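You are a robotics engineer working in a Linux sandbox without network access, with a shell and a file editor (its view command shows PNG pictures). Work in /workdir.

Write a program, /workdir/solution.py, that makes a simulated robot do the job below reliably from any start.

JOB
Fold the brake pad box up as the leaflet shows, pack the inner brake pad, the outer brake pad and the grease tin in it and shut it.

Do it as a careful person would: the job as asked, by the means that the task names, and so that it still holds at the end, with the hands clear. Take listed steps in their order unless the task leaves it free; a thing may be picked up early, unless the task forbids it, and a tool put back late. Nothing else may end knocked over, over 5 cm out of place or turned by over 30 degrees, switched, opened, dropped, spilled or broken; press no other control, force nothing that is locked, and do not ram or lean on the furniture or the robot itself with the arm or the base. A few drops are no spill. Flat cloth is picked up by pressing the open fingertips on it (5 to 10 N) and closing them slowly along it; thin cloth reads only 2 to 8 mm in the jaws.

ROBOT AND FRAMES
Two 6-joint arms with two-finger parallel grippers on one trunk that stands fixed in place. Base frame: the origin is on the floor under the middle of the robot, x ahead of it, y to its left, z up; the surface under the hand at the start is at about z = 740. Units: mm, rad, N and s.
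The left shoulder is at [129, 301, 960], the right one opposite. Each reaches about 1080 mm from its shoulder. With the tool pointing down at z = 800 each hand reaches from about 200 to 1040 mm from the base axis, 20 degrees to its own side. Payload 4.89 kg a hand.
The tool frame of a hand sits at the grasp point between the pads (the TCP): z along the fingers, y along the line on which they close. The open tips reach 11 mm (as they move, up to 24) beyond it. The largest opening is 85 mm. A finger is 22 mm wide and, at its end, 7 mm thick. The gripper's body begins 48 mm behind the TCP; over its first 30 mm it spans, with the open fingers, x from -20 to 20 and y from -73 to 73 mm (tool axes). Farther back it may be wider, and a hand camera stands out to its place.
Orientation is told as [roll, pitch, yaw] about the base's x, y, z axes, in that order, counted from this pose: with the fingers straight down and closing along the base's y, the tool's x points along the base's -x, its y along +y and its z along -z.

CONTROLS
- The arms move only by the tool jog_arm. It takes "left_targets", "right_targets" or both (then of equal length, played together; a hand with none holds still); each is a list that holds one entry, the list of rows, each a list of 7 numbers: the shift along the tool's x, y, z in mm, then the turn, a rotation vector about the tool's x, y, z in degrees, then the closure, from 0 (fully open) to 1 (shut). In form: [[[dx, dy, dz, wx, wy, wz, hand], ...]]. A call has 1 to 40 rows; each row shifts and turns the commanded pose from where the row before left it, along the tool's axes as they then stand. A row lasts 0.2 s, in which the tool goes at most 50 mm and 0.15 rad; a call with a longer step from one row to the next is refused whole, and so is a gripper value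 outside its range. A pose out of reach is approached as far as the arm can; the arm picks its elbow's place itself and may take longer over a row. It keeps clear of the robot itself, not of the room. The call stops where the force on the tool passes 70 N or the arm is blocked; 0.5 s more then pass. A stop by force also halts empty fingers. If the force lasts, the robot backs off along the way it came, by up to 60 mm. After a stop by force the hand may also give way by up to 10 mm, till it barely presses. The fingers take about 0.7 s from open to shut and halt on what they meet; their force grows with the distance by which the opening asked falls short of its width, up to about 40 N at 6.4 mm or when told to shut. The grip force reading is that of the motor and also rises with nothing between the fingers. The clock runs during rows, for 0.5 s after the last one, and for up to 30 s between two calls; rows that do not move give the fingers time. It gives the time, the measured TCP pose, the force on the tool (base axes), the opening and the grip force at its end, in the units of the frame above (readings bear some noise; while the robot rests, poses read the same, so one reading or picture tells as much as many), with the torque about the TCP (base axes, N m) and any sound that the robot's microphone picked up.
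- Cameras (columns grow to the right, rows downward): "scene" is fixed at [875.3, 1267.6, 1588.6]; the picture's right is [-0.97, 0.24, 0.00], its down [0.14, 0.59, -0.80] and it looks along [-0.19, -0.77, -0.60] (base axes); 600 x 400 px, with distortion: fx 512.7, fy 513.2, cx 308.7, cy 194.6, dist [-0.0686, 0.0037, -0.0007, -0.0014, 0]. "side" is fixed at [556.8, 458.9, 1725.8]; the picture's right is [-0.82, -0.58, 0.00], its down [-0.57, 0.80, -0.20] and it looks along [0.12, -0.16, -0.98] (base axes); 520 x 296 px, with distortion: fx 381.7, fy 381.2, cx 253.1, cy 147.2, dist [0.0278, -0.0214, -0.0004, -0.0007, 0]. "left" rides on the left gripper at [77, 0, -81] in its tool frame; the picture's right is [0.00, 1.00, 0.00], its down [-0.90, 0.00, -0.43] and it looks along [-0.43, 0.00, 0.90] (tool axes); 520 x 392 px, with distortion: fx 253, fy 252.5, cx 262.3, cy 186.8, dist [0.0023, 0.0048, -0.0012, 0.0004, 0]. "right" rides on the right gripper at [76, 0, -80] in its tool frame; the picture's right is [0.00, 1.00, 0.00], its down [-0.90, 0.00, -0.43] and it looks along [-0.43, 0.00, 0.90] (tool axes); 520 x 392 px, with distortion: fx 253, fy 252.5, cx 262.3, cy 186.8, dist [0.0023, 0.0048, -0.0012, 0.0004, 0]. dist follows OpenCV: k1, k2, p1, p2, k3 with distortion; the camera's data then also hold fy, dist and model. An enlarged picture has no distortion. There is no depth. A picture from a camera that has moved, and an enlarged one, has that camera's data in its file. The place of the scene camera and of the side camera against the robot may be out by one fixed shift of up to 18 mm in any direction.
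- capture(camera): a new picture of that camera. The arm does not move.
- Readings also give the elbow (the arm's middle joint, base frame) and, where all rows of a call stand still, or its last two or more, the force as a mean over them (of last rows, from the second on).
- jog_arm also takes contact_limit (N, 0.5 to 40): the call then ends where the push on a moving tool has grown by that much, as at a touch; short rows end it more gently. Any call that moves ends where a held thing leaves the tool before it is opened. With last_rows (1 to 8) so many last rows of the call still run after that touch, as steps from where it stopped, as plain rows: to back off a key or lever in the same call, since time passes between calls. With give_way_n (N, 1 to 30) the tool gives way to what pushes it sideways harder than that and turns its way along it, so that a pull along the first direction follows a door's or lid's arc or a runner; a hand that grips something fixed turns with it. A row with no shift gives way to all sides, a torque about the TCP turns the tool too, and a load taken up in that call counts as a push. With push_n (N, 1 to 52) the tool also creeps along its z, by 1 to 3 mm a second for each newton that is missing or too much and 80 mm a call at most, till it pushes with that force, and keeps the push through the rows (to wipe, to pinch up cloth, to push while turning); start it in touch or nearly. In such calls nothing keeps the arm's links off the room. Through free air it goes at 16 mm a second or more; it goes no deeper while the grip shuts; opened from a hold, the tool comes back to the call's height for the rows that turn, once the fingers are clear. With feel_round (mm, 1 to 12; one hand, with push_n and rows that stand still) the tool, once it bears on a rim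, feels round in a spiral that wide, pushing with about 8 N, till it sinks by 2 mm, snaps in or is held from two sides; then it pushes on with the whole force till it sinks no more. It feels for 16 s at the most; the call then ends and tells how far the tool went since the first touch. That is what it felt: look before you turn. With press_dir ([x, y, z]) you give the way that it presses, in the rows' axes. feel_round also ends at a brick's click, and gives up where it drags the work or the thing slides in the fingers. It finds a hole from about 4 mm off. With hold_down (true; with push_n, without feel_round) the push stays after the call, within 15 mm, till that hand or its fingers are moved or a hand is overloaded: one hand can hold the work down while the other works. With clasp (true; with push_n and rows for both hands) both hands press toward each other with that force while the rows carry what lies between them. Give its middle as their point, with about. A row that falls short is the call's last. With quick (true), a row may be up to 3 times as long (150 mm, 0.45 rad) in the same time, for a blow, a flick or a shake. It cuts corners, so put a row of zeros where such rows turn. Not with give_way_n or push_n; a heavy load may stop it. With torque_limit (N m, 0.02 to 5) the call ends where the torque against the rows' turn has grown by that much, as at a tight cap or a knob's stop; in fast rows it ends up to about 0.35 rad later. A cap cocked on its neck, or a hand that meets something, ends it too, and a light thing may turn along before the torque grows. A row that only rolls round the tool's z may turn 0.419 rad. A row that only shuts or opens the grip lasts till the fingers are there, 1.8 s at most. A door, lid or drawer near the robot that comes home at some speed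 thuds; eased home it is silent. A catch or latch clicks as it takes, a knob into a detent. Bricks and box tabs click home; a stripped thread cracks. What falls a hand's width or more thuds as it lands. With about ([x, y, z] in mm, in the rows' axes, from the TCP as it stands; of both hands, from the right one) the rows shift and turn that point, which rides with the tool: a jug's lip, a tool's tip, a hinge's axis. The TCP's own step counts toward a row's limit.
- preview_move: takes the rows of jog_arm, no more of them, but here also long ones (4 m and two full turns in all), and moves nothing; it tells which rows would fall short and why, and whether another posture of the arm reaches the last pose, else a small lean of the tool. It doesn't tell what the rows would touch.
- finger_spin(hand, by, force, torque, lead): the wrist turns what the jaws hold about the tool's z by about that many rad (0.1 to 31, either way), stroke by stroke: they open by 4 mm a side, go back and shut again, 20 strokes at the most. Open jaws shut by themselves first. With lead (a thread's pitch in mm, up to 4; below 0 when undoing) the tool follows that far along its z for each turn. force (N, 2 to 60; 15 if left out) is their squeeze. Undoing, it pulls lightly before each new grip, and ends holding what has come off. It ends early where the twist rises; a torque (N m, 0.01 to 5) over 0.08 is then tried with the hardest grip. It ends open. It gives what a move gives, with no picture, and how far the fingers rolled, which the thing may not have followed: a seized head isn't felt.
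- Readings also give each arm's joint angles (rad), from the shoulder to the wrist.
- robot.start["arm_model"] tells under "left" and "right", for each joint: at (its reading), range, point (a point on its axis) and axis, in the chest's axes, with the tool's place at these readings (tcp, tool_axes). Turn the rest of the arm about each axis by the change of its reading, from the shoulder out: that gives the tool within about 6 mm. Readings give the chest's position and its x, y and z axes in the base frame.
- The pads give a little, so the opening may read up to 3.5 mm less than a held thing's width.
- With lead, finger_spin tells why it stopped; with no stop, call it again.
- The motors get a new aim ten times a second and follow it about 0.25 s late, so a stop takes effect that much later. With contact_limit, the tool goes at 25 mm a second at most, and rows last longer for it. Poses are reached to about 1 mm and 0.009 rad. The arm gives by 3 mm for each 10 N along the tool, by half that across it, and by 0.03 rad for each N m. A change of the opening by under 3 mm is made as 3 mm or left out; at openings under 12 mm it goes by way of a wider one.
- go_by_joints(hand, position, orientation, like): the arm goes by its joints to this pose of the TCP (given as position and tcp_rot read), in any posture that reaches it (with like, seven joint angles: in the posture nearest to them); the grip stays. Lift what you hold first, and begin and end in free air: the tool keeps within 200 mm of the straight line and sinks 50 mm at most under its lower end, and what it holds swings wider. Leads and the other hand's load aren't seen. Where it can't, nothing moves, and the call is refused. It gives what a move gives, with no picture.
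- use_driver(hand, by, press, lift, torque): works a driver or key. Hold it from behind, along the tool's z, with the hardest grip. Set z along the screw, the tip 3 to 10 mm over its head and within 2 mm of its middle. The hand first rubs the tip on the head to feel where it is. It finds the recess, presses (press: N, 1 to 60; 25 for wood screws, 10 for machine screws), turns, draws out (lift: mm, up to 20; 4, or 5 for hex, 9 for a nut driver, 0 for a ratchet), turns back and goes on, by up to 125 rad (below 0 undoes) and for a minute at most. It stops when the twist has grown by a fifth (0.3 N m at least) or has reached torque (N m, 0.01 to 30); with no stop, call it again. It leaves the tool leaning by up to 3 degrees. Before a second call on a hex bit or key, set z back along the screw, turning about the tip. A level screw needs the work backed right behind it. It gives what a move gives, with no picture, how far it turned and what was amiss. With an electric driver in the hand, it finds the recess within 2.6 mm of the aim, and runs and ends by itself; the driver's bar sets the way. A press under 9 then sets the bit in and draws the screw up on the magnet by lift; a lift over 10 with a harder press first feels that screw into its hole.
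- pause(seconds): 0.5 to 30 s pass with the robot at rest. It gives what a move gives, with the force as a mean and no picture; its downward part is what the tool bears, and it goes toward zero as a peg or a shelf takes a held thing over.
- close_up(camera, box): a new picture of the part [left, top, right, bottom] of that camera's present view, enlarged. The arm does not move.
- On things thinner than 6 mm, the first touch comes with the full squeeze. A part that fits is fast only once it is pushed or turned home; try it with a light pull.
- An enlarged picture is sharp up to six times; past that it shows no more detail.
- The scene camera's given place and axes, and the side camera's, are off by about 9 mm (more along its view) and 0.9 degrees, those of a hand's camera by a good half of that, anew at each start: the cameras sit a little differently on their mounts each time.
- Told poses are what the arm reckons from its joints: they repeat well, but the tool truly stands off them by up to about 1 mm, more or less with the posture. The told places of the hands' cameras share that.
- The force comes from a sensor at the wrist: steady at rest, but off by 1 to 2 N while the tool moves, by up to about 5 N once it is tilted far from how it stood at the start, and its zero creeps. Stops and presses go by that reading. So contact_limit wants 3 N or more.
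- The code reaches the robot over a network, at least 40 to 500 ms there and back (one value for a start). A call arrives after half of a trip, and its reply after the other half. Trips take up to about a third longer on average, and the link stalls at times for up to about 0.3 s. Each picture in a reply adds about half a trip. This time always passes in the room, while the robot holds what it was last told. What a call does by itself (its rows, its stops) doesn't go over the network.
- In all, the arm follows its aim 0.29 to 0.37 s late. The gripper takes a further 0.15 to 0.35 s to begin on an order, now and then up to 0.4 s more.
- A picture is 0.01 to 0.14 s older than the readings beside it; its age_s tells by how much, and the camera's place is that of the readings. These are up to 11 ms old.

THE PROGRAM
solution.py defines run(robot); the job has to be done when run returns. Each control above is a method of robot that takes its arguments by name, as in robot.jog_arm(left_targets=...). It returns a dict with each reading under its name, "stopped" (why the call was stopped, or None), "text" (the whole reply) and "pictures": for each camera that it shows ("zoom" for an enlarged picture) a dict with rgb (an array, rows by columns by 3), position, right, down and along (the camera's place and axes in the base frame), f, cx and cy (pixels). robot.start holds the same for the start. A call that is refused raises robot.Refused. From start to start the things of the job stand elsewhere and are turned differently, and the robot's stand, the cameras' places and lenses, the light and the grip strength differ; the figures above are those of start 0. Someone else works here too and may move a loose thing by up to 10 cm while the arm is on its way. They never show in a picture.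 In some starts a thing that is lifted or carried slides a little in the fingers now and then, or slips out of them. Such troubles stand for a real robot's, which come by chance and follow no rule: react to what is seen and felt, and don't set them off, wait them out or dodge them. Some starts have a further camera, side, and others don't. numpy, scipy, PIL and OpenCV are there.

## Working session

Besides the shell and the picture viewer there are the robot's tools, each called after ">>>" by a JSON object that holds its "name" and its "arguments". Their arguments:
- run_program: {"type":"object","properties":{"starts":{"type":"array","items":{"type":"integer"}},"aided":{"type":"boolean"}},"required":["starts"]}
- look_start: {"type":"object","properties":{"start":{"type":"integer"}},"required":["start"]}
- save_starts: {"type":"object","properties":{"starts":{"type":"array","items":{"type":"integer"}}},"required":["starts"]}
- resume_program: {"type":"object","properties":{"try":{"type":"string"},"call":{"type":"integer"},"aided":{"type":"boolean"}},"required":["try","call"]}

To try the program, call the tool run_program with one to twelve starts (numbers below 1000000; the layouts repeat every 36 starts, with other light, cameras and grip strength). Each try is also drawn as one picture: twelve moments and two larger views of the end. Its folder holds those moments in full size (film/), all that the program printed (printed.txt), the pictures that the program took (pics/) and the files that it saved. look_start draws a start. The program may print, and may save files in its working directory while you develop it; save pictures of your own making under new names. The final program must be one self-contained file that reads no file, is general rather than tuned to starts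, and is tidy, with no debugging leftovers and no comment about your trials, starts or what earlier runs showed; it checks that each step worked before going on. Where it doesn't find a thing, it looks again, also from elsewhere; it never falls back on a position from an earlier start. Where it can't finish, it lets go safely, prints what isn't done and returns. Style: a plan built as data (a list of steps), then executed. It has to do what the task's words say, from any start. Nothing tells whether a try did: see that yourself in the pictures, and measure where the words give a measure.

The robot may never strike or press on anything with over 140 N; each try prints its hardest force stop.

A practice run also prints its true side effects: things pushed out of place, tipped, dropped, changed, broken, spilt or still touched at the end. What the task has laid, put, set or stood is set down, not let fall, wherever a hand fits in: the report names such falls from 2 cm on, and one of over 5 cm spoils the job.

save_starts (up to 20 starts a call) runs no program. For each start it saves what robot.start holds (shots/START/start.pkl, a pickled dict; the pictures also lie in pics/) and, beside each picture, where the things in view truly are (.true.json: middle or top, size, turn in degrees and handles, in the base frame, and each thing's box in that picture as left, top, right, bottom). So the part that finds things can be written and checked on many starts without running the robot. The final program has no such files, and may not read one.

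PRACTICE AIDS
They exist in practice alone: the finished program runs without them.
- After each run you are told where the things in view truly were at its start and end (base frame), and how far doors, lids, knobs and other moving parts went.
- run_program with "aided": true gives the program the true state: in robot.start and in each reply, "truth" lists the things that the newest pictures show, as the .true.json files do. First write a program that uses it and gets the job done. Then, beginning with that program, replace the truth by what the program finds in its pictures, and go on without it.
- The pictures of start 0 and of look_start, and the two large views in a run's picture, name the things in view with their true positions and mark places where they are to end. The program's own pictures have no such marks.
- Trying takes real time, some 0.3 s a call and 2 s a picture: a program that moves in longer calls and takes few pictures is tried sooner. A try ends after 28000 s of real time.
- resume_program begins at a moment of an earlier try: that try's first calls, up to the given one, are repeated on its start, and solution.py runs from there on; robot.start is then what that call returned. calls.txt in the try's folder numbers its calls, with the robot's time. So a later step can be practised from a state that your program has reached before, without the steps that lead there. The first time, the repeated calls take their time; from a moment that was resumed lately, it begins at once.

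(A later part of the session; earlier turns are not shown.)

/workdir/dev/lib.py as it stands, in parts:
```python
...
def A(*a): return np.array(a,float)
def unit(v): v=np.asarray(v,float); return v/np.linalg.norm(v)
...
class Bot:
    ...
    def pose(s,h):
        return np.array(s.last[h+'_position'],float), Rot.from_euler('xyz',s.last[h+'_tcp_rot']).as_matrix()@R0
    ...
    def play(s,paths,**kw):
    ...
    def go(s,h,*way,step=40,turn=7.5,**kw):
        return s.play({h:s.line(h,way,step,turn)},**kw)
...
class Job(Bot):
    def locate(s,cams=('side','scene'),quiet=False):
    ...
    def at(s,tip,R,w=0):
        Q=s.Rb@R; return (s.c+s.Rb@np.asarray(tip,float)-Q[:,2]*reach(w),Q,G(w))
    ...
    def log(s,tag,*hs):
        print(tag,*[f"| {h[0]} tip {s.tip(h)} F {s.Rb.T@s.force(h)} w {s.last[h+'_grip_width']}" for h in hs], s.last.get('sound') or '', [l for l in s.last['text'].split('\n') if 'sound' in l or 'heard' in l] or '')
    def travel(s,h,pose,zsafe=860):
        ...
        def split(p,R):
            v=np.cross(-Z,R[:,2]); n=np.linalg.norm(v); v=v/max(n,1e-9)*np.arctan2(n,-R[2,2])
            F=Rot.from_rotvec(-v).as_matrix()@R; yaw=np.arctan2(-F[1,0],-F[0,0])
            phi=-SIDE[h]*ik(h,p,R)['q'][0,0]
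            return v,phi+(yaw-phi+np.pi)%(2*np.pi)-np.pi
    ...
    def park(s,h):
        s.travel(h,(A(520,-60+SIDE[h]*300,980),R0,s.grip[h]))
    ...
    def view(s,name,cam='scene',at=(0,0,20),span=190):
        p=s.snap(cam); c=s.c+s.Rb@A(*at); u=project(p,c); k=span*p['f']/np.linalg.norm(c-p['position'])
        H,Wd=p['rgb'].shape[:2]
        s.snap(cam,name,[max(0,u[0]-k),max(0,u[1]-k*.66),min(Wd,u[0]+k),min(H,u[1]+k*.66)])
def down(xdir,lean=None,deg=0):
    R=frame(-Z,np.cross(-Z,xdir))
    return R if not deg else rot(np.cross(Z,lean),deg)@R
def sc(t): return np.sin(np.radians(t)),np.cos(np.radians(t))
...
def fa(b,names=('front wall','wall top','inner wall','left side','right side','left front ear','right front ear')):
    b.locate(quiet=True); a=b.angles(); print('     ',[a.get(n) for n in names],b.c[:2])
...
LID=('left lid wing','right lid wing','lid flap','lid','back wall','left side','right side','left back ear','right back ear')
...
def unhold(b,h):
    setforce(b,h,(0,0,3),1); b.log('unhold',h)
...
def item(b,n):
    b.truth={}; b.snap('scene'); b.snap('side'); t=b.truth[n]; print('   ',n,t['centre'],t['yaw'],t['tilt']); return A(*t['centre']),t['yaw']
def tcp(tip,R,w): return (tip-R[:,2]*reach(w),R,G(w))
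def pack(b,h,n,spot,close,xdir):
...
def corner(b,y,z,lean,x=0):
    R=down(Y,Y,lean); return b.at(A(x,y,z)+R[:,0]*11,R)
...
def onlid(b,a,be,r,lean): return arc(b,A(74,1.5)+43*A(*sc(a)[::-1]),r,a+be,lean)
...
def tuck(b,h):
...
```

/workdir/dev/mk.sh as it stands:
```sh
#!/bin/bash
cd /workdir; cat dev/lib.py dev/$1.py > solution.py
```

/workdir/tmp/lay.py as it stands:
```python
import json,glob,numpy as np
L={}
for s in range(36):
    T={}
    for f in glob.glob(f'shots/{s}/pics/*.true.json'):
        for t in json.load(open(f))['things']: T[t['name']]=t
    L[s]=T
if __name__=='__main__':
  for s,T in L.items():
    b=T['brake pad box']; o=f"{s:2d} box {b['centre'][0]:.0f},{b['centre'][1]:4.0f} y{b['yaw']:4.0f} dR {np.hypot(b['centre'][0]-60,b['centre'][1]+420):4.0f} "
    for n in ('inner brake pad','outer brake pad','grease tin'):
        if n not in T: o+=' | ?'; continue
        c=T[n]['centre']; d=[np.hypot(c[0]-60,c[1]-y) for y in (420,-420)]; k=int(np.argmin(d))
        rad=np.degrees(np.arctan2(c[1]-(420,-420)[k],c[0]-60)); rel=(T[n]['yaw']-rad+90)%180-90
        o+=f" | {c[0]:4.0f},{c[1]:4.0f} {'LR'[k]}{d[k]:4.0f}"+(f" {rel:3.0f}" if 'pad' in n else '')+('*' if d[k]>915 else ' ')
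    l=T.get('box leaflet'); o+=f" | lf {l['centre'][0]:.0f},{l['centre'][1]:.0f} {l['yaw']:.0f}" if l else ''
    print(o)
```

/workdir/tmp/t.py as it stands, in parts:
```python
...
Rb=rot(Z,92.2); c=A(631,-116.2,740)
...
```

View /workdir/start0/pics/000_scene.png

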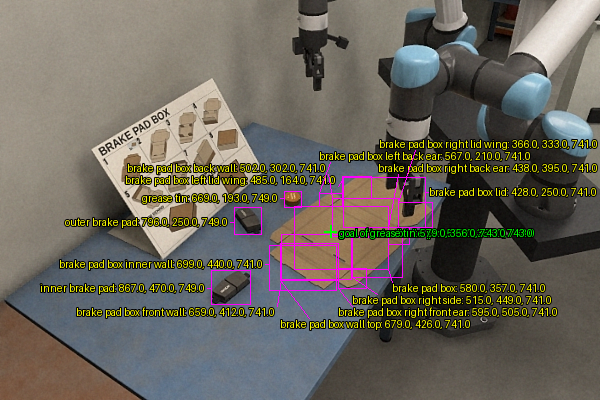

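View /workdir/runs/043_start23/v2.png

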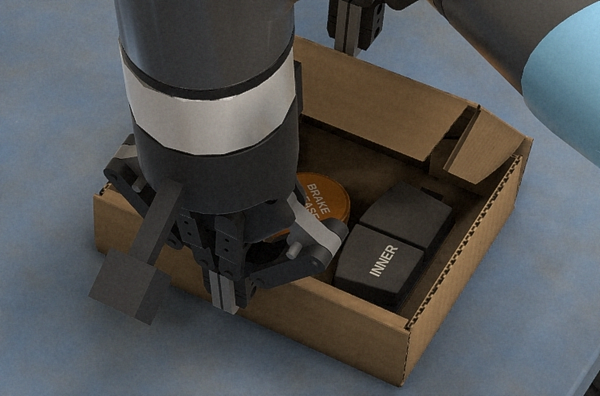

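```bash
cd /workdir; cat runs/043_start23/printed.txt | cut -c1-220; python3 tmp/lay.py; ls tmp
```

```text
cmd restored
    box [ 634.1 -115.8] 93.0 tilt 0 {'L side': 91, 'L lid wing': 102, 'L back ear': 86, 'L front ear': 90, 'wall top': 90, 'R lid wing': 102, 'lid flap': 103, 'inner wall': 89, 'front wall': 89, 'lid': 29}
stop | l tip [ -0.1 -86.8  28.3] F [ 0.3 -0.5 -0.8] w 0.0  
    box [ 634.  -115.8] 93.1 tilt 0 {'wall top': 90, 'front wall': 89, 'inner wall': 89, 'L front ear': 90, 'L side': 91, 'R side': 91, 'L back ear': 86, 'R back ear': 87, 'back wall': 22, 'lid': 29}
edge | r tip [  0.3 144.1 142.1] F [0.8 0.1 0. ] w 0.0 | l tip [ -0.4 -86.8  28.5] F [ 0.1 -0.1 -0.6] w 0.0  
      [102.4, 102.5, 102.9, 41.7, 36.8, 90.8, 90.8, None, None] [ 634.  -115.8]
(46, 40, 32, 25) | r tip [ -0.1 116.4  59.3] F [1.  1.2 1.9] w 0.0 | l tip [ -0.4 -86.8  28.4] F [-0.  -0.3 -0.6] w 0.0  
      [102.4, 102.5, 102.9, 47.7, 42.7, None, None, 86.9, 86.9] [ 634. -116.]
[]
(75, 34, 30, 25) | r tip [ 0.1 85.8 66.5] F [ 0.4  1.5 -0.1] w 0.0 | l tip [ -0.3 -86.9  28.5] F [ 0.2 -0.6 -0.4] w 0.0  
      [102.4, 102.5, 102.9, 49.8, 67.5, None, None, 88.4, 88.4] [ 634. -116.]
[]
(88, 36, 30, 25) | r tip [ 0.  68.6 65. ] F [0.7 1.1 1.2] w 0.0 | l tip [ -0.3 -87.   28.5] F [ 0.3 -0.8 -0.5] w 0.0  
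      [102.4, 102.5, 102.9, 50.3, 81.5, None, None, 89.1, 89.1] [ 634. -116.]
[]
(90, 60, 38, 15) | r tip [ 0.1 51.5 61.6] F [0.9 1.9 1.7] w 0.0 | l tip [ -0.3 -87.   28.5] F [-0.  -0.6 -0.2] w 0.0  
      [102.4, 102.5, 102.9, 59.2, 90.6, None, None, 90.1, 90.1] [ 634. -116.]
[]
(90, 78, 45, 4) | r tip [ 0.2 40.1 55.1] F [1.2 1.2 2.3] w 0.0 | l tip [ -0.3 -87.   28.5] F [ 0.1 -1.2 -0.3] w 0.0  
      [102.4, 102.5, 102.8, 76.3, 90.6, None, None, 90.0, 90.0] [ 634. -116.]
[]
(90, 85, 47, 0) | r tip [ 0.5 36.9 49.9] F [-0.   1.2  2.5] w 0.0 | l tip [ -0.3 -87.   28.5] F [-0.2 -0.8 -0.3] w 0.0  
      [102.4, 102.4, 102.7, 84.1, 90.6, None, None, 90.0, 90.0] [ 634. -116.]
[]
(90, 90, 48, 0) | r tip [ 0.3 35.3 46.3] F [0.8 1.  2.7] w 0.0 | l tip [ -0.2 -87.   28.5] F [-0.2 -1.1 -0.6] w 0.0  
      [102.4, 102.4, 102.6, 88.5, 90.6, None, None, 90.0, 90.0] [ 634. -116.]
[]
(90, 96, 48, 0) | r tip [ 0.5 35.3 43.7] F [-0.6  1.5  9. ] w 0.0 | l tip [ -0.2 -87.   28.5] F [ 0.  -1.  -0.4] w 0.0  
      [102.4, 102.4, 102.7, 92.6, 90.6, None, 90.8, 90.0, 90.0] [ 634.  -115.8]
[]
      [102.4, 102.4, 102.6, 61.0, 72.2, 90.8, 90.8, None, None] [ 634.  -115.8]
      [102.4, 102.4, 102.6, 61.0, 72.2, 90.8, 90.8, None, None] [ 634.  -115.8]
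 0 box 580, 357 y 125 dR  935  |  867, 470 L 809  34  |  796, 250 L 755 -60  |  669, 193 L 650 
 1 box 713, 437 y 129 dR 1077  |  930, 314 L 876  65  |  779, 231 L 743  50  |  715, 106 L 726 
 2 box 721, 379 y 106 dR 1037  | 1062, 389 L1002 -41* |  833, 136 L 824  14  |  697,  88 L 718 
 3 box 717,  27 y -20 dR  795  | 1055, 321 L1000  88* |  957,  83 L 958  46* |  804,-213 R 772 
 4 box 597, 137 y  -7 dR  774  |  951, 353 L 894  55  |  870, 158 L 851 -64  |  806,  88 L 817 
 5 box 679,-114 y  95 dR  691  | 1067,-221 R1026 -27* |  831,-358 R 773  52  |  668,-373 R 610  | lf 727,-534 180
 6 box 650, -99 y -81 dR  672  |  996,-307 R 943  24* |  835,-263 R 791  68  |  492,-323 R 443  | lf 727,-484 180
 7 box 718, 286 y 132 dR  965  | 1065, 336 L1009 -10* |  941, 270 L 894 -20  |  790,  78 L 806 
 8 box 616, 322 y 137 dR  927  |  919, 344 L 862 -58  |  790, 199 L 763  46  |  640,  67 L 679 
 9 box 744, -22 y  86 dR  791  |  900,-346 R 843  75  |  756,-250 R 716  55  |  460,-225 R 445  | lf 617,-447 175
10 box 724, -54 y  91 dR  758  |  916,-284 R 867 -11  |  705,-301 R 656 -53  |  577,-296 R 532 
11 box 678, 478 y 100 dR 1090  |  901, 338 L 845 -62  |  825, 247 L 784 -85  |  593, 237 L 564 
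12 box 743, -85 y -94 dR  761  | 1016,-345 R 959  25* |  616,-292 R 571  33  |  763,-298 R 714  | lf 727,-484 180
13 box 845,-110 y  54 dR  844  |  810,-348 R 753 -11  |  605,-348 R 550 -36  |  471,-256 R 443  | lf 702,-527 -179
14 box 735, 261 y 114 dR  959  | 1042, 326 L 986 -81* |  716,  15 L 771  75  |  658, -99 R 679 
15 box 668, 269 y 145 dR  919  |  912, 292 L 862 -42  | 1003, 392 L 943  25* |  679, -12 R 741 
16 box 695, 360 y -56 dR 1006  |  991, 360 L 933 -74* |  868, 212 L 834 -48  |  602, 103 L 628  | lf 927,31 -135
17 box 715, 361 y 144 dR 1019  | 1007, 308 L 954  12* |  778,  76 L 796  88  |  641,  -9 R 712 
18 box 682, 307 y 142 dR  957  |  919, 407 L 859  80  |  864, 205 L 832 -24  |  803, 113 L 804 
19 box 687, 287 y 150 dR  945  | 1021, 310 L 967  30* |  902, 201 L 870  86  |  815, 119 L 813  | lf 880,-50 -134
20 box 605, 320 y -78 dR  919  |  931, 350 L 874 -63  |  726, 108 L 735  -6  |  649,  58 L 691 
21 box 781, 398 y -20 dR 1090  | 1004, 342 L 947  -8* |  782, 158 L 768   1  |  591,  -3 R 675  | lf 891,6 -135
22 box 742,-148 y 107 dR  734  |  949,-303 R 897  83  |  660,-350 R 604 -60  |  517,-377 R 459  | lf 766,-532 180
23 box 624,-117 y  91 dR  640  | 1053,-308 R 999  58* |  889,-267 R 843 -16  |  752,-313 R 700  | lf 718,-519 -178
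24 box 704, 319 y 108 dR  980  | 1034, 340 L 977 -66* |  815, 114 L 815 -83  |  659,  -2 R 730  | lf 962,-5 -135
25 box 754, 424 y -28 dR 1093  |  984, 352 L 926   0* |  600,  75 L 641 -21  |  654, 136 L 658 
26 box 746, 282 y  99 dR  982  | 1027, 551 L 976 -57* |  829, 107 L 830  50  |  680,  33 L 731 
27 box 755, -44 y  86 dR  790  |  983,-278 R 934 -24* |  766,-277 R 720  -7  |  515,-255 R 484  | lf 811,-445 177
28 box 753, -58 y 107 dR  782  |  926,-255 R 882  -3  |  763,-292 R 715 -51  |  541,-298 R 496  | lf 830,-468 -178
29 box 645, 236 y 124 dR  879  | 1085, 313 L1031  76* |  947, 267 L 900 -73  |  838, 120 L 834 
30 box 705, 416 y 119 dR 1056  |  809, 259 L 766  51  |  940, 405 L 880  42  |  734, 132 L 733 
31 box 713,-162 y  93 dR  702  |  959,-322 R 904 -37  |  774,-347 R 718 -43  |  534,-348 R 479  | lf 727,-534 180
32 box 798, 515 y 113 dR 1191  |  981, 362 L 923 -23* |  881, 279 L 833 -60  |  692, 257 L 653 
33 box 690, 229 y 125 dR  904  | 1073, 364 L1015 -78* |  893, 172 L 869 -89  |  773,  57 L 800 
34 box 720, 325 y 162 dR  995  |  944, 258 L 899 -60  |  880, 174 L 856 -15  |  693, -26 R 746 
35 box 614, 292 y -52 dR  902  | 1013, 371 L 954  73* |  565,   5 L 654 -14  |  712, 121 L 717  | lf 893,50 -134
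a.png
b.png
boxposes.json
geo.py
lay.py
leaf.png
ov.py
rect.py
sc0.png
sc1.png
sc2.png
sil.py
t.py
top.py
top0.png
top1.png
```

```bash
cd /workdir; cat >> dev/lib.py <<'EOF'
def take(s,r):
    if 'left_position' in r: s.last=r
    for t in r.get('truth') or []: s.truth[t['name'].replace('brake pad box ','')]=t
    for l in r.get('text','').split('\n'):
        if any(w in l.lower() for w in ('sound','click','heard','thud','microphone')): print('SOUND',l[:200])
    return r
Bot.take=take
def side(b,s,a,be,r,e,lean=35):
    """finger corner under the lid's side edge; e = engagement"""
    R=down(s*X,s*X,lean); ps=a+be; s_,c_=sc(ps)
    P=A(74,1.5)+43*A(*sc(a)[::-1])+r*A(c_,s_)
    up=e/np.tan(np.radians(lean)); dn=min(e*np.tan(np.radians(lean)),22*sc(lean)[0])
    off=max(13*s_+up*c_,13*s_+4*c_,7*s_-dn*c_)
    y,z=P+(1.5+off)*A(s_,-c_)
    return b.at(A(s*(87-e),y,max(z,13.5))+11*R[:,0],R)
def sidelift(b,h,s):
    R=down(s*X,s*X,35); P=lambda x,y,z:b.at(A(s*x,y,z)+11*R[:,0],R)
    b.travel(h,P(105,232,25),zsafe=860); b.cmd[h]=b.pose(h)
    b.go(h,P(100,232,13.5),P(79,232,13.5),step=5); b.log('in',h); b.fa(LID)
    for seg in (((4,15,105,8),(10,17,85,9)),((18,19,65,10),(26,20,48,11)),((38,22,36,12),(50,24,30,13)),((62,25,28,14),(74,26,28,15)),((84,27,28,15),(91,28,28,15))):
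        b.go(h,*[side(b,s,*q) for q in seg],step=5); b.log(f'{seg[-1]}',h); b.fa(LID)
    b.r.pause(seconds=5); b.fa(LID); b.view('up',at=(0,60,60),span=220)
    b.go(h,*[side(b,s,a,24,30,15) for a in (80,70,60,50,40)],step=8); b.go(h,(b.cmd[h][0]+b.Rb@A(s*50,0,0),None)); b.fa(LID)
EOF
cat > dev/e26.py <<'EOF'
def run(robot):
    b=Job(robot); b.locate(); h='right'
    sidelift(b,h,-1)
    b.park('right'); unhold(b,'left'); b.park('left'); b.locate()
    c,yaw=item(b,'inner brake pad'); u=unit((c-A(60,-420,0))*A(1,1,0)); R=down(-u,-u,40)
    top=A(c[0],c[1],758+7)
    b.travel(h,tcp(top+Z*15,R,0),zsafe=900); b.go(h,tcp(top-Z*8,R,0),step=3); b.log('press',h)
    b.go(h,(b.cmd[h][0]-u*105,None),step=8); b.log('drag',h); b.go(h,(b.cmd[h][0]+Z*100,None))
    pack(b,'right','inner brake pad',(49,3),X,-Y)
    pack(b,'right','outer brake pad',(-49,3),X,-Y)
    pack(b,'right','grease tin',(0,3),Y,-X)
    b.park('right'); b.locate(); print('resume',b.last['t'])
EOF
dev/mk.sh e26; sed -n 245,256p runs/044_start23/calls.txt | cut -c1-150
```

```text
245 558.0 s capture
246 558.5 s capture
247 562.0 s jog_arm
248 562.4 s capture
249 563.0 s capture
250 566.2 s jog_arm
251 566.6 s capture
252 567.1 s capture
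253 570.1 s jog_arm
254 571.9 s jog_arm
255 576.1 s jog_arm
256 576.4 s capture
```

>>> {"name": "resume_program", "arguments": {"try": "044_start23", "call": 250, "aided": true}}

```text
start 23: the program ran to its end; ended at 717 s after 89 calls; force stops 0; side effects: none; picture: runs/046_start23/film.png
truly, at the start (base frame, mm): brake pad box middle [624.0, -117.0, 741.0], turned 91.0 degrees; inner brake pad middle [1053.0, -308.0, 749.0], turned -116.0 degrees; brake pad box inside top [622.0, -117.0, 743.0], turned 91.0 degrees; outer brake pad middle [889.0, -267.0, 749.0], turned -6.0 degrees; grease tin middle [752.0, -313.0, 749.0], turned -32.0 degrees; box leaflet middle [718.0, -519.0, 873.0], turned -178.0 degrees; brake pad box right back ear middle [527.0, -6.0, 741.0], turned to 0.0 degrees (shut 90.0, open 0.0); brake pad box right side middle [622.0, -4.0, 741.0], turned to 0.0 degrees (shut 90.0, open 0.0); brake pad box right lid wing middle [433.0, -17.0, 741.0], turned to 0.0 degrees (shut 90.0, open 0.0); brake pad box back wall middle [528.0, -119.0, 741.0], turned to -0.0 degrees (shut 90.0, open 0.0); brake pad box right front ear middle [720.0, -3.0, 741.0], turned to -0.0 degrees (shut 90.0, open 0.0); brake pad box lid middle [438.0, -120.0, 741.0], turned to 0.0 degrees (shut 90.0, open 0.0); brake pad box front wall middle [720.0, -116.0, 741.0], turned to -0.0 degrees (shut 90.0, open 0.0); brake pad box left back ear middle [531.0, -231.0, 741.0], turned to 0.0 degrees (shut 90.0, open 0.0); brake pad box wall top middle [745.0, -115.0, 741.0], turned to -0.0 degrees (shut 90.0, open 0.0); brake pad box left side middle [626.0, -230.0, 741.0], turned to 0.0 degrees (shut 90.0, open 0.0)
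truly, at the end (base frame, mm): brake pad box middle [635.0, -118.0, 741.0], turned 95.0 degrees; inner brake pad middle [631.0, -69.0, 752.0], turned 4.0 degrees; brake pad box inside top [633.0, -118.0, 743.0], turned 95.0 degrees; outer brake pad middle [640.0, -167.0, 752.0], turned -175.0 degrees; grease tin middle [633.0, -121.0, 752.0], turned 54.0 degrees; brake pad box left lid wing middle [537.0, -212.0, 847.0], turned to 98.5 degrees (shut 90.0, open 0.0); brake pad box lid flap middle [509.0, -129.0, 920.0], turned to 57.4 degrees (shut 90.0, open 0.0); brake pad box lid middle [515.0, -128.0, 840.0], turned to 27.4 degrees (shut 90.0, open 0.0); brake pad box left back ear middle [569.0, -191.0, 763.0], turned to 87.0 degrees (shut 90.0, open 0.0); brake pad box left side middle [642.0, -209.0, 763.0], turned to 90.5 degrees (shut 90.0, open 0.0); box leaflet middle [711.0, -539.0, 873.0], turned -180.0 degrees; brake pad box right lid wing middle [522.0, -43.0, 847.0], turned to 99.1 degrees (shut 90.0, open 0.0); brake pad box back wall middle [546.0, -126.0, 758.0], turned to 48.0 degrees (shut 90.0, open 0.0); brake pad box right side middle [627.0, -27.0, 763.0], turned to 91.0 degrees (shut 90.0, open 0.0); brake pad box wall top middle [705.0, -112.0, 785.0], turned to 90.4 degrees (shut 90.0, open 0.0); brake pad box right back ear middle [557.0, -58.0, 762.0], turned to 87.4 degrees (shut 90.0, open 0.0)
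truly, parts that move: brake pad box right back ear turns from 90 (shut) to 0 (open) degrees: 0 at the start, 0 to 91.2 on the way, 87.4 at the end; brake pad box right side turns from 90 (shut) to 0 (open) degrees: 0 at the start, 0 to 91.1 on the way, 91 at the end; brake pad box right lid wing turns from 90 (shut) to 0 (open) degrees: 0 at the start, 0 to 102.6 on the way, 99.1 at the end; brake pad box back wall turns from 90 (shut) to 0 (open) degrees: -0 at the start, -0.3 to 90.7 on the way, 48 at the end; brake pad box right front ear turns from 90 (shut) to 0 (open) degrees: -0 at the start, -0 to -0 on the way, -0 at the end; brake pad box lid turns from 90 (shut) to 0 (open) degrees: 0 at the start, 0 to 55.4 on the way, 27.4 at the end; brake pad box front wall turns from 90 (shut) to 0 (open) degrees: -0 at the start, -0 to 89.3 on the way, 89.3 at the end; brake pad box left back ear turns from 90 (shut) to 0 (open) degrees: 0 at the start, 0 to 91.1 on the way, 87 at the end
 [-3.1  2.2 -0.2] w 0.0  
      [98.5, 99.1, 56.9, 55.4, 30.3, 91.5, 91.1, 86.8, 86.5] [ 633.  -116.8]
(74, 26, 28, 15) | r tip [-81.9  95.2  67. ] F [-2.8  1.3 -0.1] w 0.0  
      [98.5, 99.1, 56.9, 48.7, 61.1, 91.4, 91.1, 88.4, 88.1] [ 633.  -116.8]
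(91, 28, 28, 15) | r tip [-82.4  74.4  72.1] F [-5.9 14.5  9.6] w 0.0  
      [98.5, 99.1, 76.5, 14.8, 90.7, 91.4, 91.0, 91.1, 91.2] [ 634.  -116.4]
      [98.5, 99.1, 76.4, 14.7, 90.6, 91.4, 91.0, 91.1, 91.2] [ 634.2 -116.4]
      [98.5, 99.1, 57.4, 27.8, 48.6, 91.4, 91.0, 87.8, 87.5] [ 634.  -116.6]
unhold | l tip [ -0.6 -34.4   5.3] F [-0.1  0.4  0.4] w 0.0  
    box [ 634.7 -117.2] 94.9 tilt 0 {'L lid wing': 98, 'lid flap': 57, 'lid': 28, 'L back ear': 88, 'L side': 91, 'R lid wing': 99, 'back wall': 48, 'R side': 91, 'wall top': 90, 'R back ear': 88}
    inner brake pad [1053.0, -308.0, 749.0] -116.0 0
press | r tip [-226.5 -401.6   24.5] F [0.7 0.  7.2] w 0.0  
drag | r tip [-229.2 -299.    24.8] F [ 2.  -5.4  9.3] w 0.0  
    inner brake pad [950.0, -320.0, 749.0] -116.0 0
grip | r tip [-229.3 -298.9    1.7] F [-0.5 -0.6  0.1] w 44.9  
25.1
lifted | r tip [-229.1 -298.4   31.7] F [ 0.5 -0.2 -3. ] w 44.9  
[-0.09, 0.05, 0.0]
set | r tip [48.9  1.4  4.4] F [-0.5  2.3  6.7] w 44.9  
open | r tip [48.5  1.3  5.8] F [-0.4 -0.6  0.4] w 51.5  
    inner brake pad [631.0, -68.0, 752.0] 4.0 0
      [89.3, 90.4, 88.6, 91.4, 91.0, None, None] [ 634.6 -117. ]
    outer brake pad [889.0, -267.0, 749.0] -6.0 0
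grip | r tip [-171.5 -243.1    1. ] F [ 0.4 -0.1  0.3] w 44.9  
25.3
lifted | r tip [-171.3 -243.    30.9] F [ 0.2 -0.2 -2.8] w 44.9  
[-0.03, 0.03, 0.0]
set | r tip [-49.8   0.8   4.3] F [0.5 2.3 7. ] w 44.9  
open | r tip [-49.9   0.8   5.5] F [ 0.1 -0.1  0.9] w 51.5  
    outer brake pad [640.0, -167.0, 752.0] -175.0 0
      [89.3, 90.4, 88.7, 90.5, 91.0, None, None] [ 634.8 -118.2]
    grease tin [752.0, -313.0, 749.0] -32.0 0
grip | r tip [-204.1 -102.     0.9] F [-0.  -0.1  0.5] w 46.0  
24.7
lifted | r tip [-204.2 -102.    30.2] F [ 0.2 -0.  -0.5] w 46.0  
[-0.06, 0.02, 0.01]
set | r tip [-0.5  1.9  3.8] F [-0.4  1.5  7.5] w 46.0  
open | r tip [-0.5  1.7  5.2] F [ 0.1 -0.2  0.8] w 53.1  
    grease tin [633.0, -121.0, 752.0] 54.0 0
      [89.3, 90.4, 88.7, 90.5, 91.0, None, None] [ 634.8 -118.2]
    box [ 634.7 -118.2] 94.9 tilt 0 {'L lid wing': 98, 'lid flap': 57, 'lid': 27, 'L back ear': 87, 'L side': 90, 'R lid wing': 99, 'back wall': 48, 'R side': 91, 'wall top': 90, 'R back ear': 87}
resume 716.1
```

```bash
cd /workdir; head -14 runs/046_start23/printed.txt | cut -c1-200; tail -5 runs/046_start23/calls.txt
```

```text
cmd restored
    box [ 633.8 -117.4] 93.3 tilt 0 {'wall top': 90, 'front wall': 89, 'lid flap': 57, 'R side': 91, 'L side': 92, 'R back ear': 86, 'L back ear': 86, 'lid': 12, 'R lid wing': 99, 'L lid wing': 98}
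in | r tip [-89.2 231.8   7.1] F [-3.  -1.4 -0.6] w 0.0  
      [98.5, 99.1, 57.1, 12.2, 0.1, 91.6, 91.1, 86.3, 86.5] [ 633.2 -117.4]
(10, 17, 85, 9) | r tip [-87.6 201.2  24.2] F [-3.5  0.6 -0.9] w 0.0  
      [98.5, 99.1, 57.0, 20.3, 5.5, 91.6, 91.1, 86.2, 86.5] [ 633.2 -117.4]
(26, 20, 48, 11) | r tip [-86.7 161.9  33.4] F [-5.4  3.4 -0.4] w 0.0  
      [98.5, 99.1, 57.0, 31.7, 14.5, 91.6, 91.1, 86.2, 86.5] [ 633.2 -117. ]
(50, 24, 30, 13) | r tip [-83.8 128.6  51.8] F [-3.1  2.2 -0.2] w 0.0  
      [98.5, 99.1, 56.9, 55.4, 30.3, 91.5, 91.1, 86.8, 86.5] [ 633.  -116.8]
(74, 26, 28, 15) | r tip [-81.9  95.2  67. ] F [-2.8  1.3 -0.1] w 0.0  
      [98.5, 99.1, 56.9, 48.7, 61.1, 91.4, 91.1, 88.4, 88.1] [ 633.  -116.8]
(91, 28, 28, 15) | r tip [-82.4  74.4  72.1] F [-5.9 14.5  9.6] w 0.0  
      [98.5, 99.1, 76.5, 14.8, 90.7, 91.4, 91.0, 91.1, 91.2] [ 634.  -116.4]
335 711.1 s capture
336 711.6 s capture
337 716.1 s jog_arm
338 716.5 s capture
339 717.0 s capture
```

View /workdir/runs/046_start23/up.png

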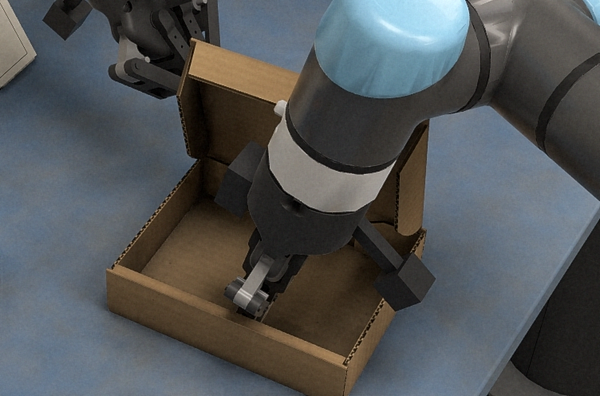

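```bash
cd /workdir
cat > dev/e27.py <<'EOF'
def run(robot):
    b=Job(robot); b.locate(); h='right'; o='left'
    R=down(-Y,-Y,4); P=lambda y,z:b.at(A(0,y,z)+R[:,0]*11,R)
    b.travel(o,P(-87,30),zsafe=900); b.cmd[o]=b.pose(o); b.go(o,P(-87,30),P(-76,30),step=3); b.log('stop',o)
    b.travel(h,corner(b,190,60,25),zsafe=1000); b.cmd[h]=b.pose(h)
    b.go(h,onlid(b,40,20,30,25),step=10); b.log('pre',h); b.fa(LID)
    for seg in (((50,27,30,25),(62,30,30,25)),((75,32,30,25),(88,34,30,25)),((90,48,33,22),)):
        b.go(h,*[onlid(b,*s) for s in seg],step=4); b.log(f'{seg[-1]}',h,o); b.fa(LID)
    tuck(b,h)
    b.view('v1',at=(0,0,40),span=160)
    b.r.pause(seconds=4); b.go(h,(b.cmd[h][0]+Z*70,None),step=4); b.fa(LID); b.r.pause(seconds=10); b.fa(LID); b.park('left'); b.park('right'); b.fa(LID); b.view('v2',at=(0,0,40),span=160)
EOF
dev/mk.sh e27
```

```text
(no output)
```

>>> {"name": "resume_program", "arguments": {"try": "046_start23", "call": 337, "aided": true}}

```text
start 23: the program ran to its end; ended at 804 s after 60 calls; force stops 0; side effects: none; picture: runs/047_start23/film.png
truly, at the start (base frame, mm): brake pad box middle [624.0, -117.0, 741.0], turned 91.0 degrees; inner brake pad middle [1053.0, -308.0, 749.0], turned -116.0 degrees; brake pad box inside top [622.0, -117.0, 743.0], turned 91.0 degrees; outer brake pad middle [889.0, -267.0, 749.0], turned -6.0 degrees; grease tin middle [752.0, -313.0, 749.0], turned -32.0 degrees; box leaflet middle [718.0, -519.0, 873.0], turned -178.0 degrees; brake pad box right back ear middle [527.0, -6.0, 741.0], turned to 0.0 degrees (shut 90.0, open 0.0); brake pad box right side middle [622.0, -4.0, 741.0], turned to 0.0 degrees (shut 90.0, open 0.0); brake pad box right lid wing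 middle [433.0, -17.0, 741.0], turned to 0.0 degrees (shut 90.0, open 0.0); brake pad box back wall middle [528.0, -119.0, 741.0], turned to -0.0 degrees (shut 90.0, open 0.0); brake pad box right front ear middle [720.0, -3.0, 741.0], turned to -0.0 degrees (shut 90.0, open 0.0); brake pad box lid middle [438.0, -120.0, 741.0], turned to 0.0 degrees (shut 90.0, open 0.0); brake pad box front wall middle [720.0, -116.0, 741.0], turned to -0.0 degrees (shut 90.0, open 0.0); brake pad box left back ear middle [531.0, -231.0, 741.0], turned to 0.0 degrees (shut 90.0, open 0.0); brake pad box wall top middle [745.0, -115.0, 741.0], turned to -0.0 degrees (shut 90.0, open 0.0); brake pad box left side middle [626.0, -230.0, 741.0], turned to 0.0 degrees (shut 90.0, open 0.0)
truly, at the end (base frame, mm): brake pad box middle [651.0, -116.0, 741.0], turned 95.0 degrees; inner brake pad middle [647.0, -66.0, 752.0], turned 4.0 degrees; brake pad box inside top [649.0, -116.0, 743.0], turned 95.0 degrees; outer brake pad middle [656.0, -165.0, 752.0], turned -175.0 degrees; grease tin middle [649.0, -118.0, 752.0], turned 54.0 degrees; brake pad box left lid wing middle [591.0, -206.0, 841.0], turned to 98.5 degrees (shut 90.0, open 0.0); brake pad box lid flap middle [599.0, -120.0, 918.0], turned to 45.3 degrees (shut 90.0, open 0.0); brake pad box lid middle [568.0, -123.0, 843.0], turned to 51.5 degrees (shut 90.0, open 0.0); brake pad box left back ear middle [585.0, -188.0, 763.0], turned to 87.3 degrees (shut 90.0, open 0.0); brake pad box left side middle [659.0, -206.0, 763.0], turned to 90.5 degrees (shut 90.0, open 0.0); box leaflet middle [711.0, -539.0, 873.0], turned -180.0 degrees; brake pad box right lid wing middle [577.0, -37.0, 841.0], turned to 99.1 degrees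 (shut 90.0, open 0.0); brake pad box back wall middle [564.0, -123.0, 759.0], turned to 52.4 degrees (shut 90.0, open 0.0); brake pad box right side middle [643.0, -25.0, 763.0], turned to 90.9 degrees (shut 90.0, open 0.0); brake pad box right back ear middle [574.0, -55.0, 762.0], turned to 87.6 degrees (shut 90.0, open 0.0); brake pad box wall top middle [722.0, -109.0, 785.0], turned to 90.1 degrees (shut 90.0, open 0.0)
truly, parts that move: brake pad box right back ear turns from 90 (shut) to 0 (open) degrees: 0 at the start, 0 to 100.2 on the way, 87.6 at the end; brake pad box right side turns from 90 (shut) to 0 (open) degrees: 0 at the start, 0 to 91.1 on the way, 90.9 at the end; brake pad box right lid wing turns from 90 (shut) to 0 (open) degrees: 0 at the start, 0 to 99.1 on the way, 99.1 at the end; brake pad box back wall turns from 90 (shut) to 0 (open) degrees: -0 at the start, -0 to 91.1 on the way, 52.4 at the end; brake pad box right front ear turns from 90 (shut) to 0 (open) degrees: -0 at the start, -0 to 89.6 on the way, 89.6 at the end; brake pad box lid turns from 90 (shut) to 0 (open) degrees: 0 at the start, 0 to 86 on the way, 51.5 at the end; brake pad box front wall turns from 90 (shut) to 0 (open) degrees: -0 at the start, -0 to 89.9 on the way, 89.3 at the end; brake pad box left back ear turns from 90 (shut) to 0 (open) degrees: 0 at the start, 0 to 100.2 on the way, 87.3 at the end
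 ear': 87}
stop | l tip [ -0.4 -87.6  29.7] F [-0.2 -0.8 -0.6] w 0.0  
pre | r tip [  0.8 132.8  50.3] F [0.2 0.2 1.5] w 0.0  
      [98.5, 99.1, 57.4, 32.2, 46.3, None, None, 86.8, 87.3] [ 635.  -118.3]
(62, 30, 30, 25) | r tip [  0.8 104.3  64.6] F [1.  0.  0.2] w 0.0 | l tip [ -0.3 -87.4  29.6] F [-0.2 -0.1 -0.5] w 0.0  
      [98.5, 99.1, 57.4, 31.6, 61.5, None, None, 87.9, 88.1] [ 635.  -118.3]
(88, 34, 30, 25) | r tip [ 1.3 71.  66.1] F [0.  0.5 1.1] w 0.0 | l tip [ -0.3 -87.4  29.6] F [ 0.1 -0.2 -0.5] w 0.0  
      [98.5, 99.1, 57.3, 36.0, 86.6, None, None, 89.3, 89.4] [ 635.  -118.3]
(90, 48, 33, 22) | r tip [ 1.5 63.3 65.8] F [-0.1 10.7  6.9] w 0.0 | l tip [  0.5 -89.   30.5] F [-1.3 -7.4  0. ] w 0.0  
      [98.5, 99.1, 57.9, 35.5, 90.7, None, None, 90.8, 90.8] [ 637.  -117.7]
low | r tip [ 2.  50.6 57.5] F [1.5 2.9 3. ] w 0.0 | l tip [   0.5 -110.6   66.9] F [-0.  -0.1 -0.7] w 0.0  
      [98.5, 99.1, 52.0, 61.9, 90.6, None, None, 90.1, 90.1] [ 642. -117.]
tuck (-78, 59) | r tip [ 1.2 55.4 57.5] F [2.2 1.7 2.4] w 0.0 | l tip [  0.1 -89.3  58.5] F [-0.3 -0.9 -0.2] w 0.0  
      [98.5, 99.1, 52.9, 62.0, 90.6, None, None, 90.1, 90.1] [ 642. -117.]
tuck (-71, 53) | r tip [ 0.9 55.9 58.3] F [1.6 3.  4.3] w 0.0 | l tip [  0.5 -81.7  52.2] F [ 1.  -2.6 -0.3] w 0.0  
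      [98.5, 99.1, 72.4, 60.6, 90.6, None, None, 90.1, 90.1] [ 642. -117.]
tuck (-62.5, 49) | r tip [ 0.8 56.1 58.8] F [1.4 3.6 4.9] w 0.0 | l tip [  0.5 -74.   48.2] F [-0.4 -3.  -0.1] w 0.0  
      [98.5, 99.1, 88.2, 59.7, 90.6, None, None, 90.1, 90.1] [ 642.  -117.3]
enter | r tip [ 1.5 47.2 54.5] F [ 0.8  5.9 10. ] w 0.0 | l tip [  0.7 -74.   47.7] F [ 0.2 -2.9 -2.2] w 0.0  
      [98.5, 99.1, 109.9, 69.3, 90.7, None, None, 91.3, 91.3] [ 648.3 -116.3]
      [98.5, 99.1, 61.2, 75.2, 90.6, None, None, 90.0, 90.0] [ 648.3 -116.3]
(90, 86, 44, 4) | r tip [ 1.5 41.3 49.8] F [0.1 2.8 3.9] w 0.0  
      [98.5, 99.1, 54.0, 82.8, 90.6, None, 90.9, 90.1, 90.1] [ 648.5 -116.3]
[]
(90, 91, 46, 0) | r tip [ 1.7 40.  48.7] F [-1.   4.7  9.4] w 0.0  
      [98.5, 99.1, 40.8, 84.9, 90.6, None, 90.9, 90.2, 90.2] [ 648.7 -116.3]
[]
(90, 96, 48, 0) | r tip [ 2.2 38.2 47.6] F [-1.8  8.8 16.9] w 0.0  
      [98.5, 99.1, 30.0, 85.8, 91.0, None, 90.9, 98.0, 98.0] [ 650.  -115.8]
[]
      [98.5, 99.1, 45.2, 60.7, 70.8, None, 90.9, 88.4, 88.6] [ 651.  -115.3]
      [98.5, 99.1, 45.2, 60.7, 70.8, None, None, 88.4, 88.6] [ 651.  -115.3]
      [98.5, 99.1, 45.3, 51.5, 52.4, 90.5, 90.9, 87.3, 87.6] [ 650.9 -115.6]
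```

View /workdir/runs/047_start23/film.png

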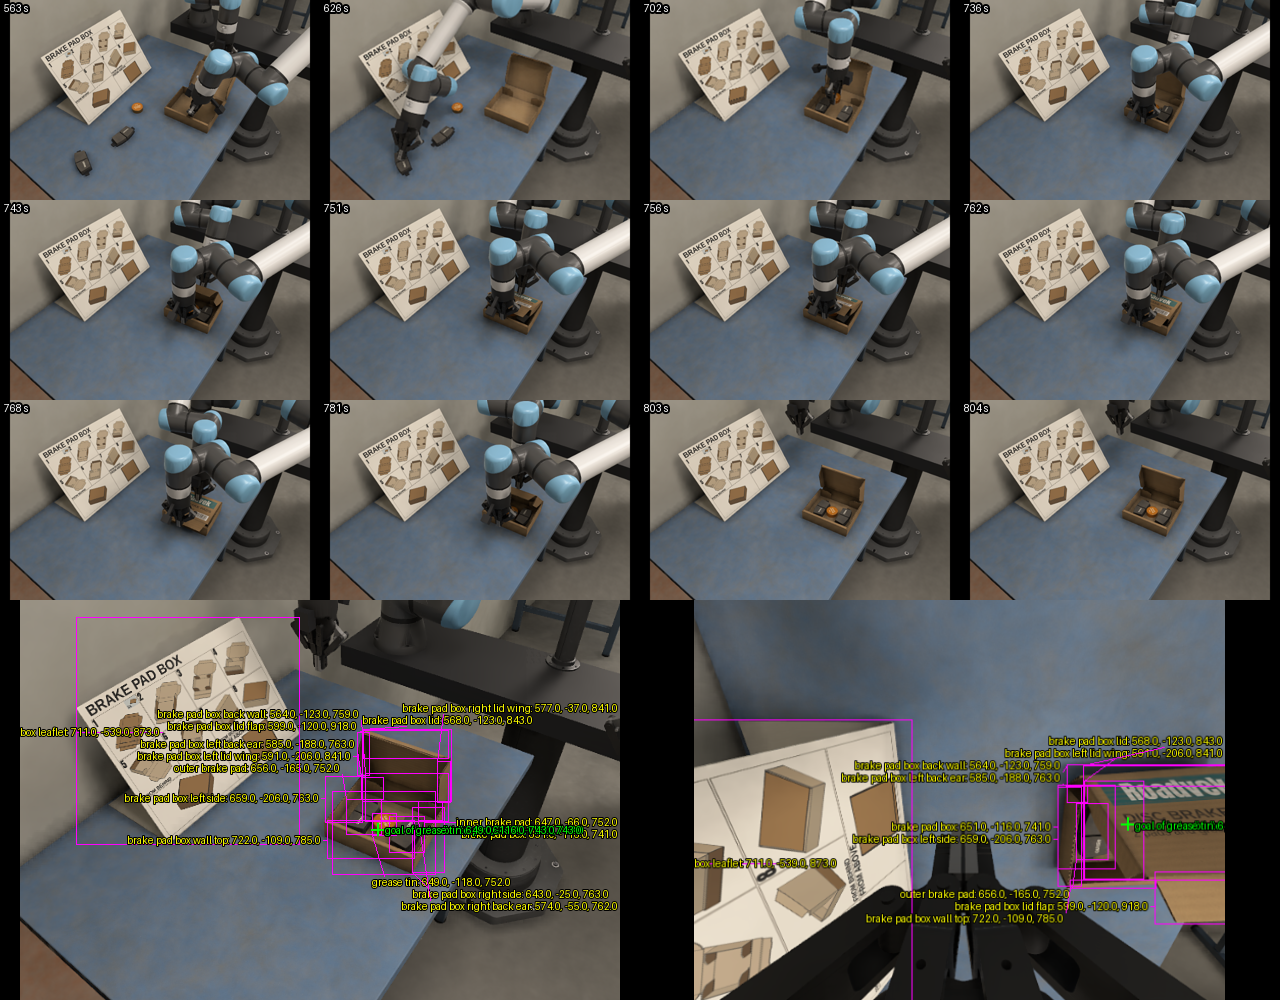

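View /workdir/runs/047_start23/v1.png

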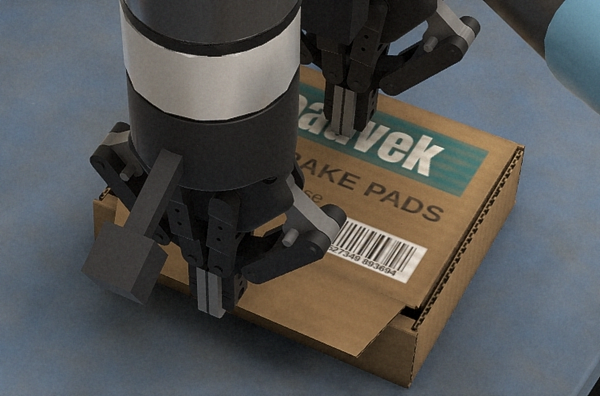

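```bash
cd /workdir; cat > dev/e28.py <<'EOF'
def run(robot):
    b=Job(robot); b.locate(); h='right'; o='left'
    R=down(-Y,-Y,9); P=lambda y,z:b.at(A(0,y,z)+R[:,0]*11,R)
    b.travel(o,P(-115,60),zsafe=900); b.cmd[o]=b.pose(o); b.go(o,P(-115,60),step=3); b.log('stop',o)
    b.travel(h,corner(b,190,60,25),zsafe=1000); b.cmd[h]=b.pose(h)
    b.go(h,onlid(b,40,20,30,25),step=10); b.log('pre',h); b.fa(LID)
    for seg in (((50,27,30,25),(62,30,30,25),(75,32,30,25),(88,34,31,25)),((89,36,50,24),(90,42,64,22)),((90,55,68,20),),((90,66,70,18),)):
        b.go(h,*[onlid(b,*s) for s in seg],step=4); b.log(f'{seg[-1]}',h); b.fa(LID)
    b.go(o,P(-92,66),step=6); print('resume',b.last['t']); b.fa(LID)
    ph=[onlid(b,90,be,r,l) for be,r,l in ((66,70,18),(67,70,18),(68,70.2,18),(69,70.4,18),(70,70.6,18),(71,70.8,18),(72,71,18),(74,71.2,18),(77,71.5,18),(80,72,18),(81,72,18),(81,72,18))]
    po=[P(y,z) for y,z in ((-86,66),(-80,62),(-75,58),(-70,54),(-66,51),(-63,49),(-61.5,48.5),(-61,48.5),(-61,48.5),(-61,48.5),(-70,49),(-90,52))]
    b.play({h:ph,o:po}); b.log('tucked',h,o); b.fa(LID)
    b.go(o,P(-130,70),step=10)
    for s in ((90,86,74,14),(90,91,76,10),(90,94,78,10)):
        b.go(h,onlid(b,*s),step=3); b.log(f'{s}',h); b.fa(LID)
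    b.r.pause(seconds=6); b.go(h,(b.cmd[h][0]+Z*70,None),step=4); b.fa(LID); b.r.pause(seconds=10); b.fa(LID); b.park('left'); b.park('right'); b.fa(LID); b.view('v2',at=(0,0,40),span=160)
EOF
dev/mk.sh e28
```

```text
(no output)
```

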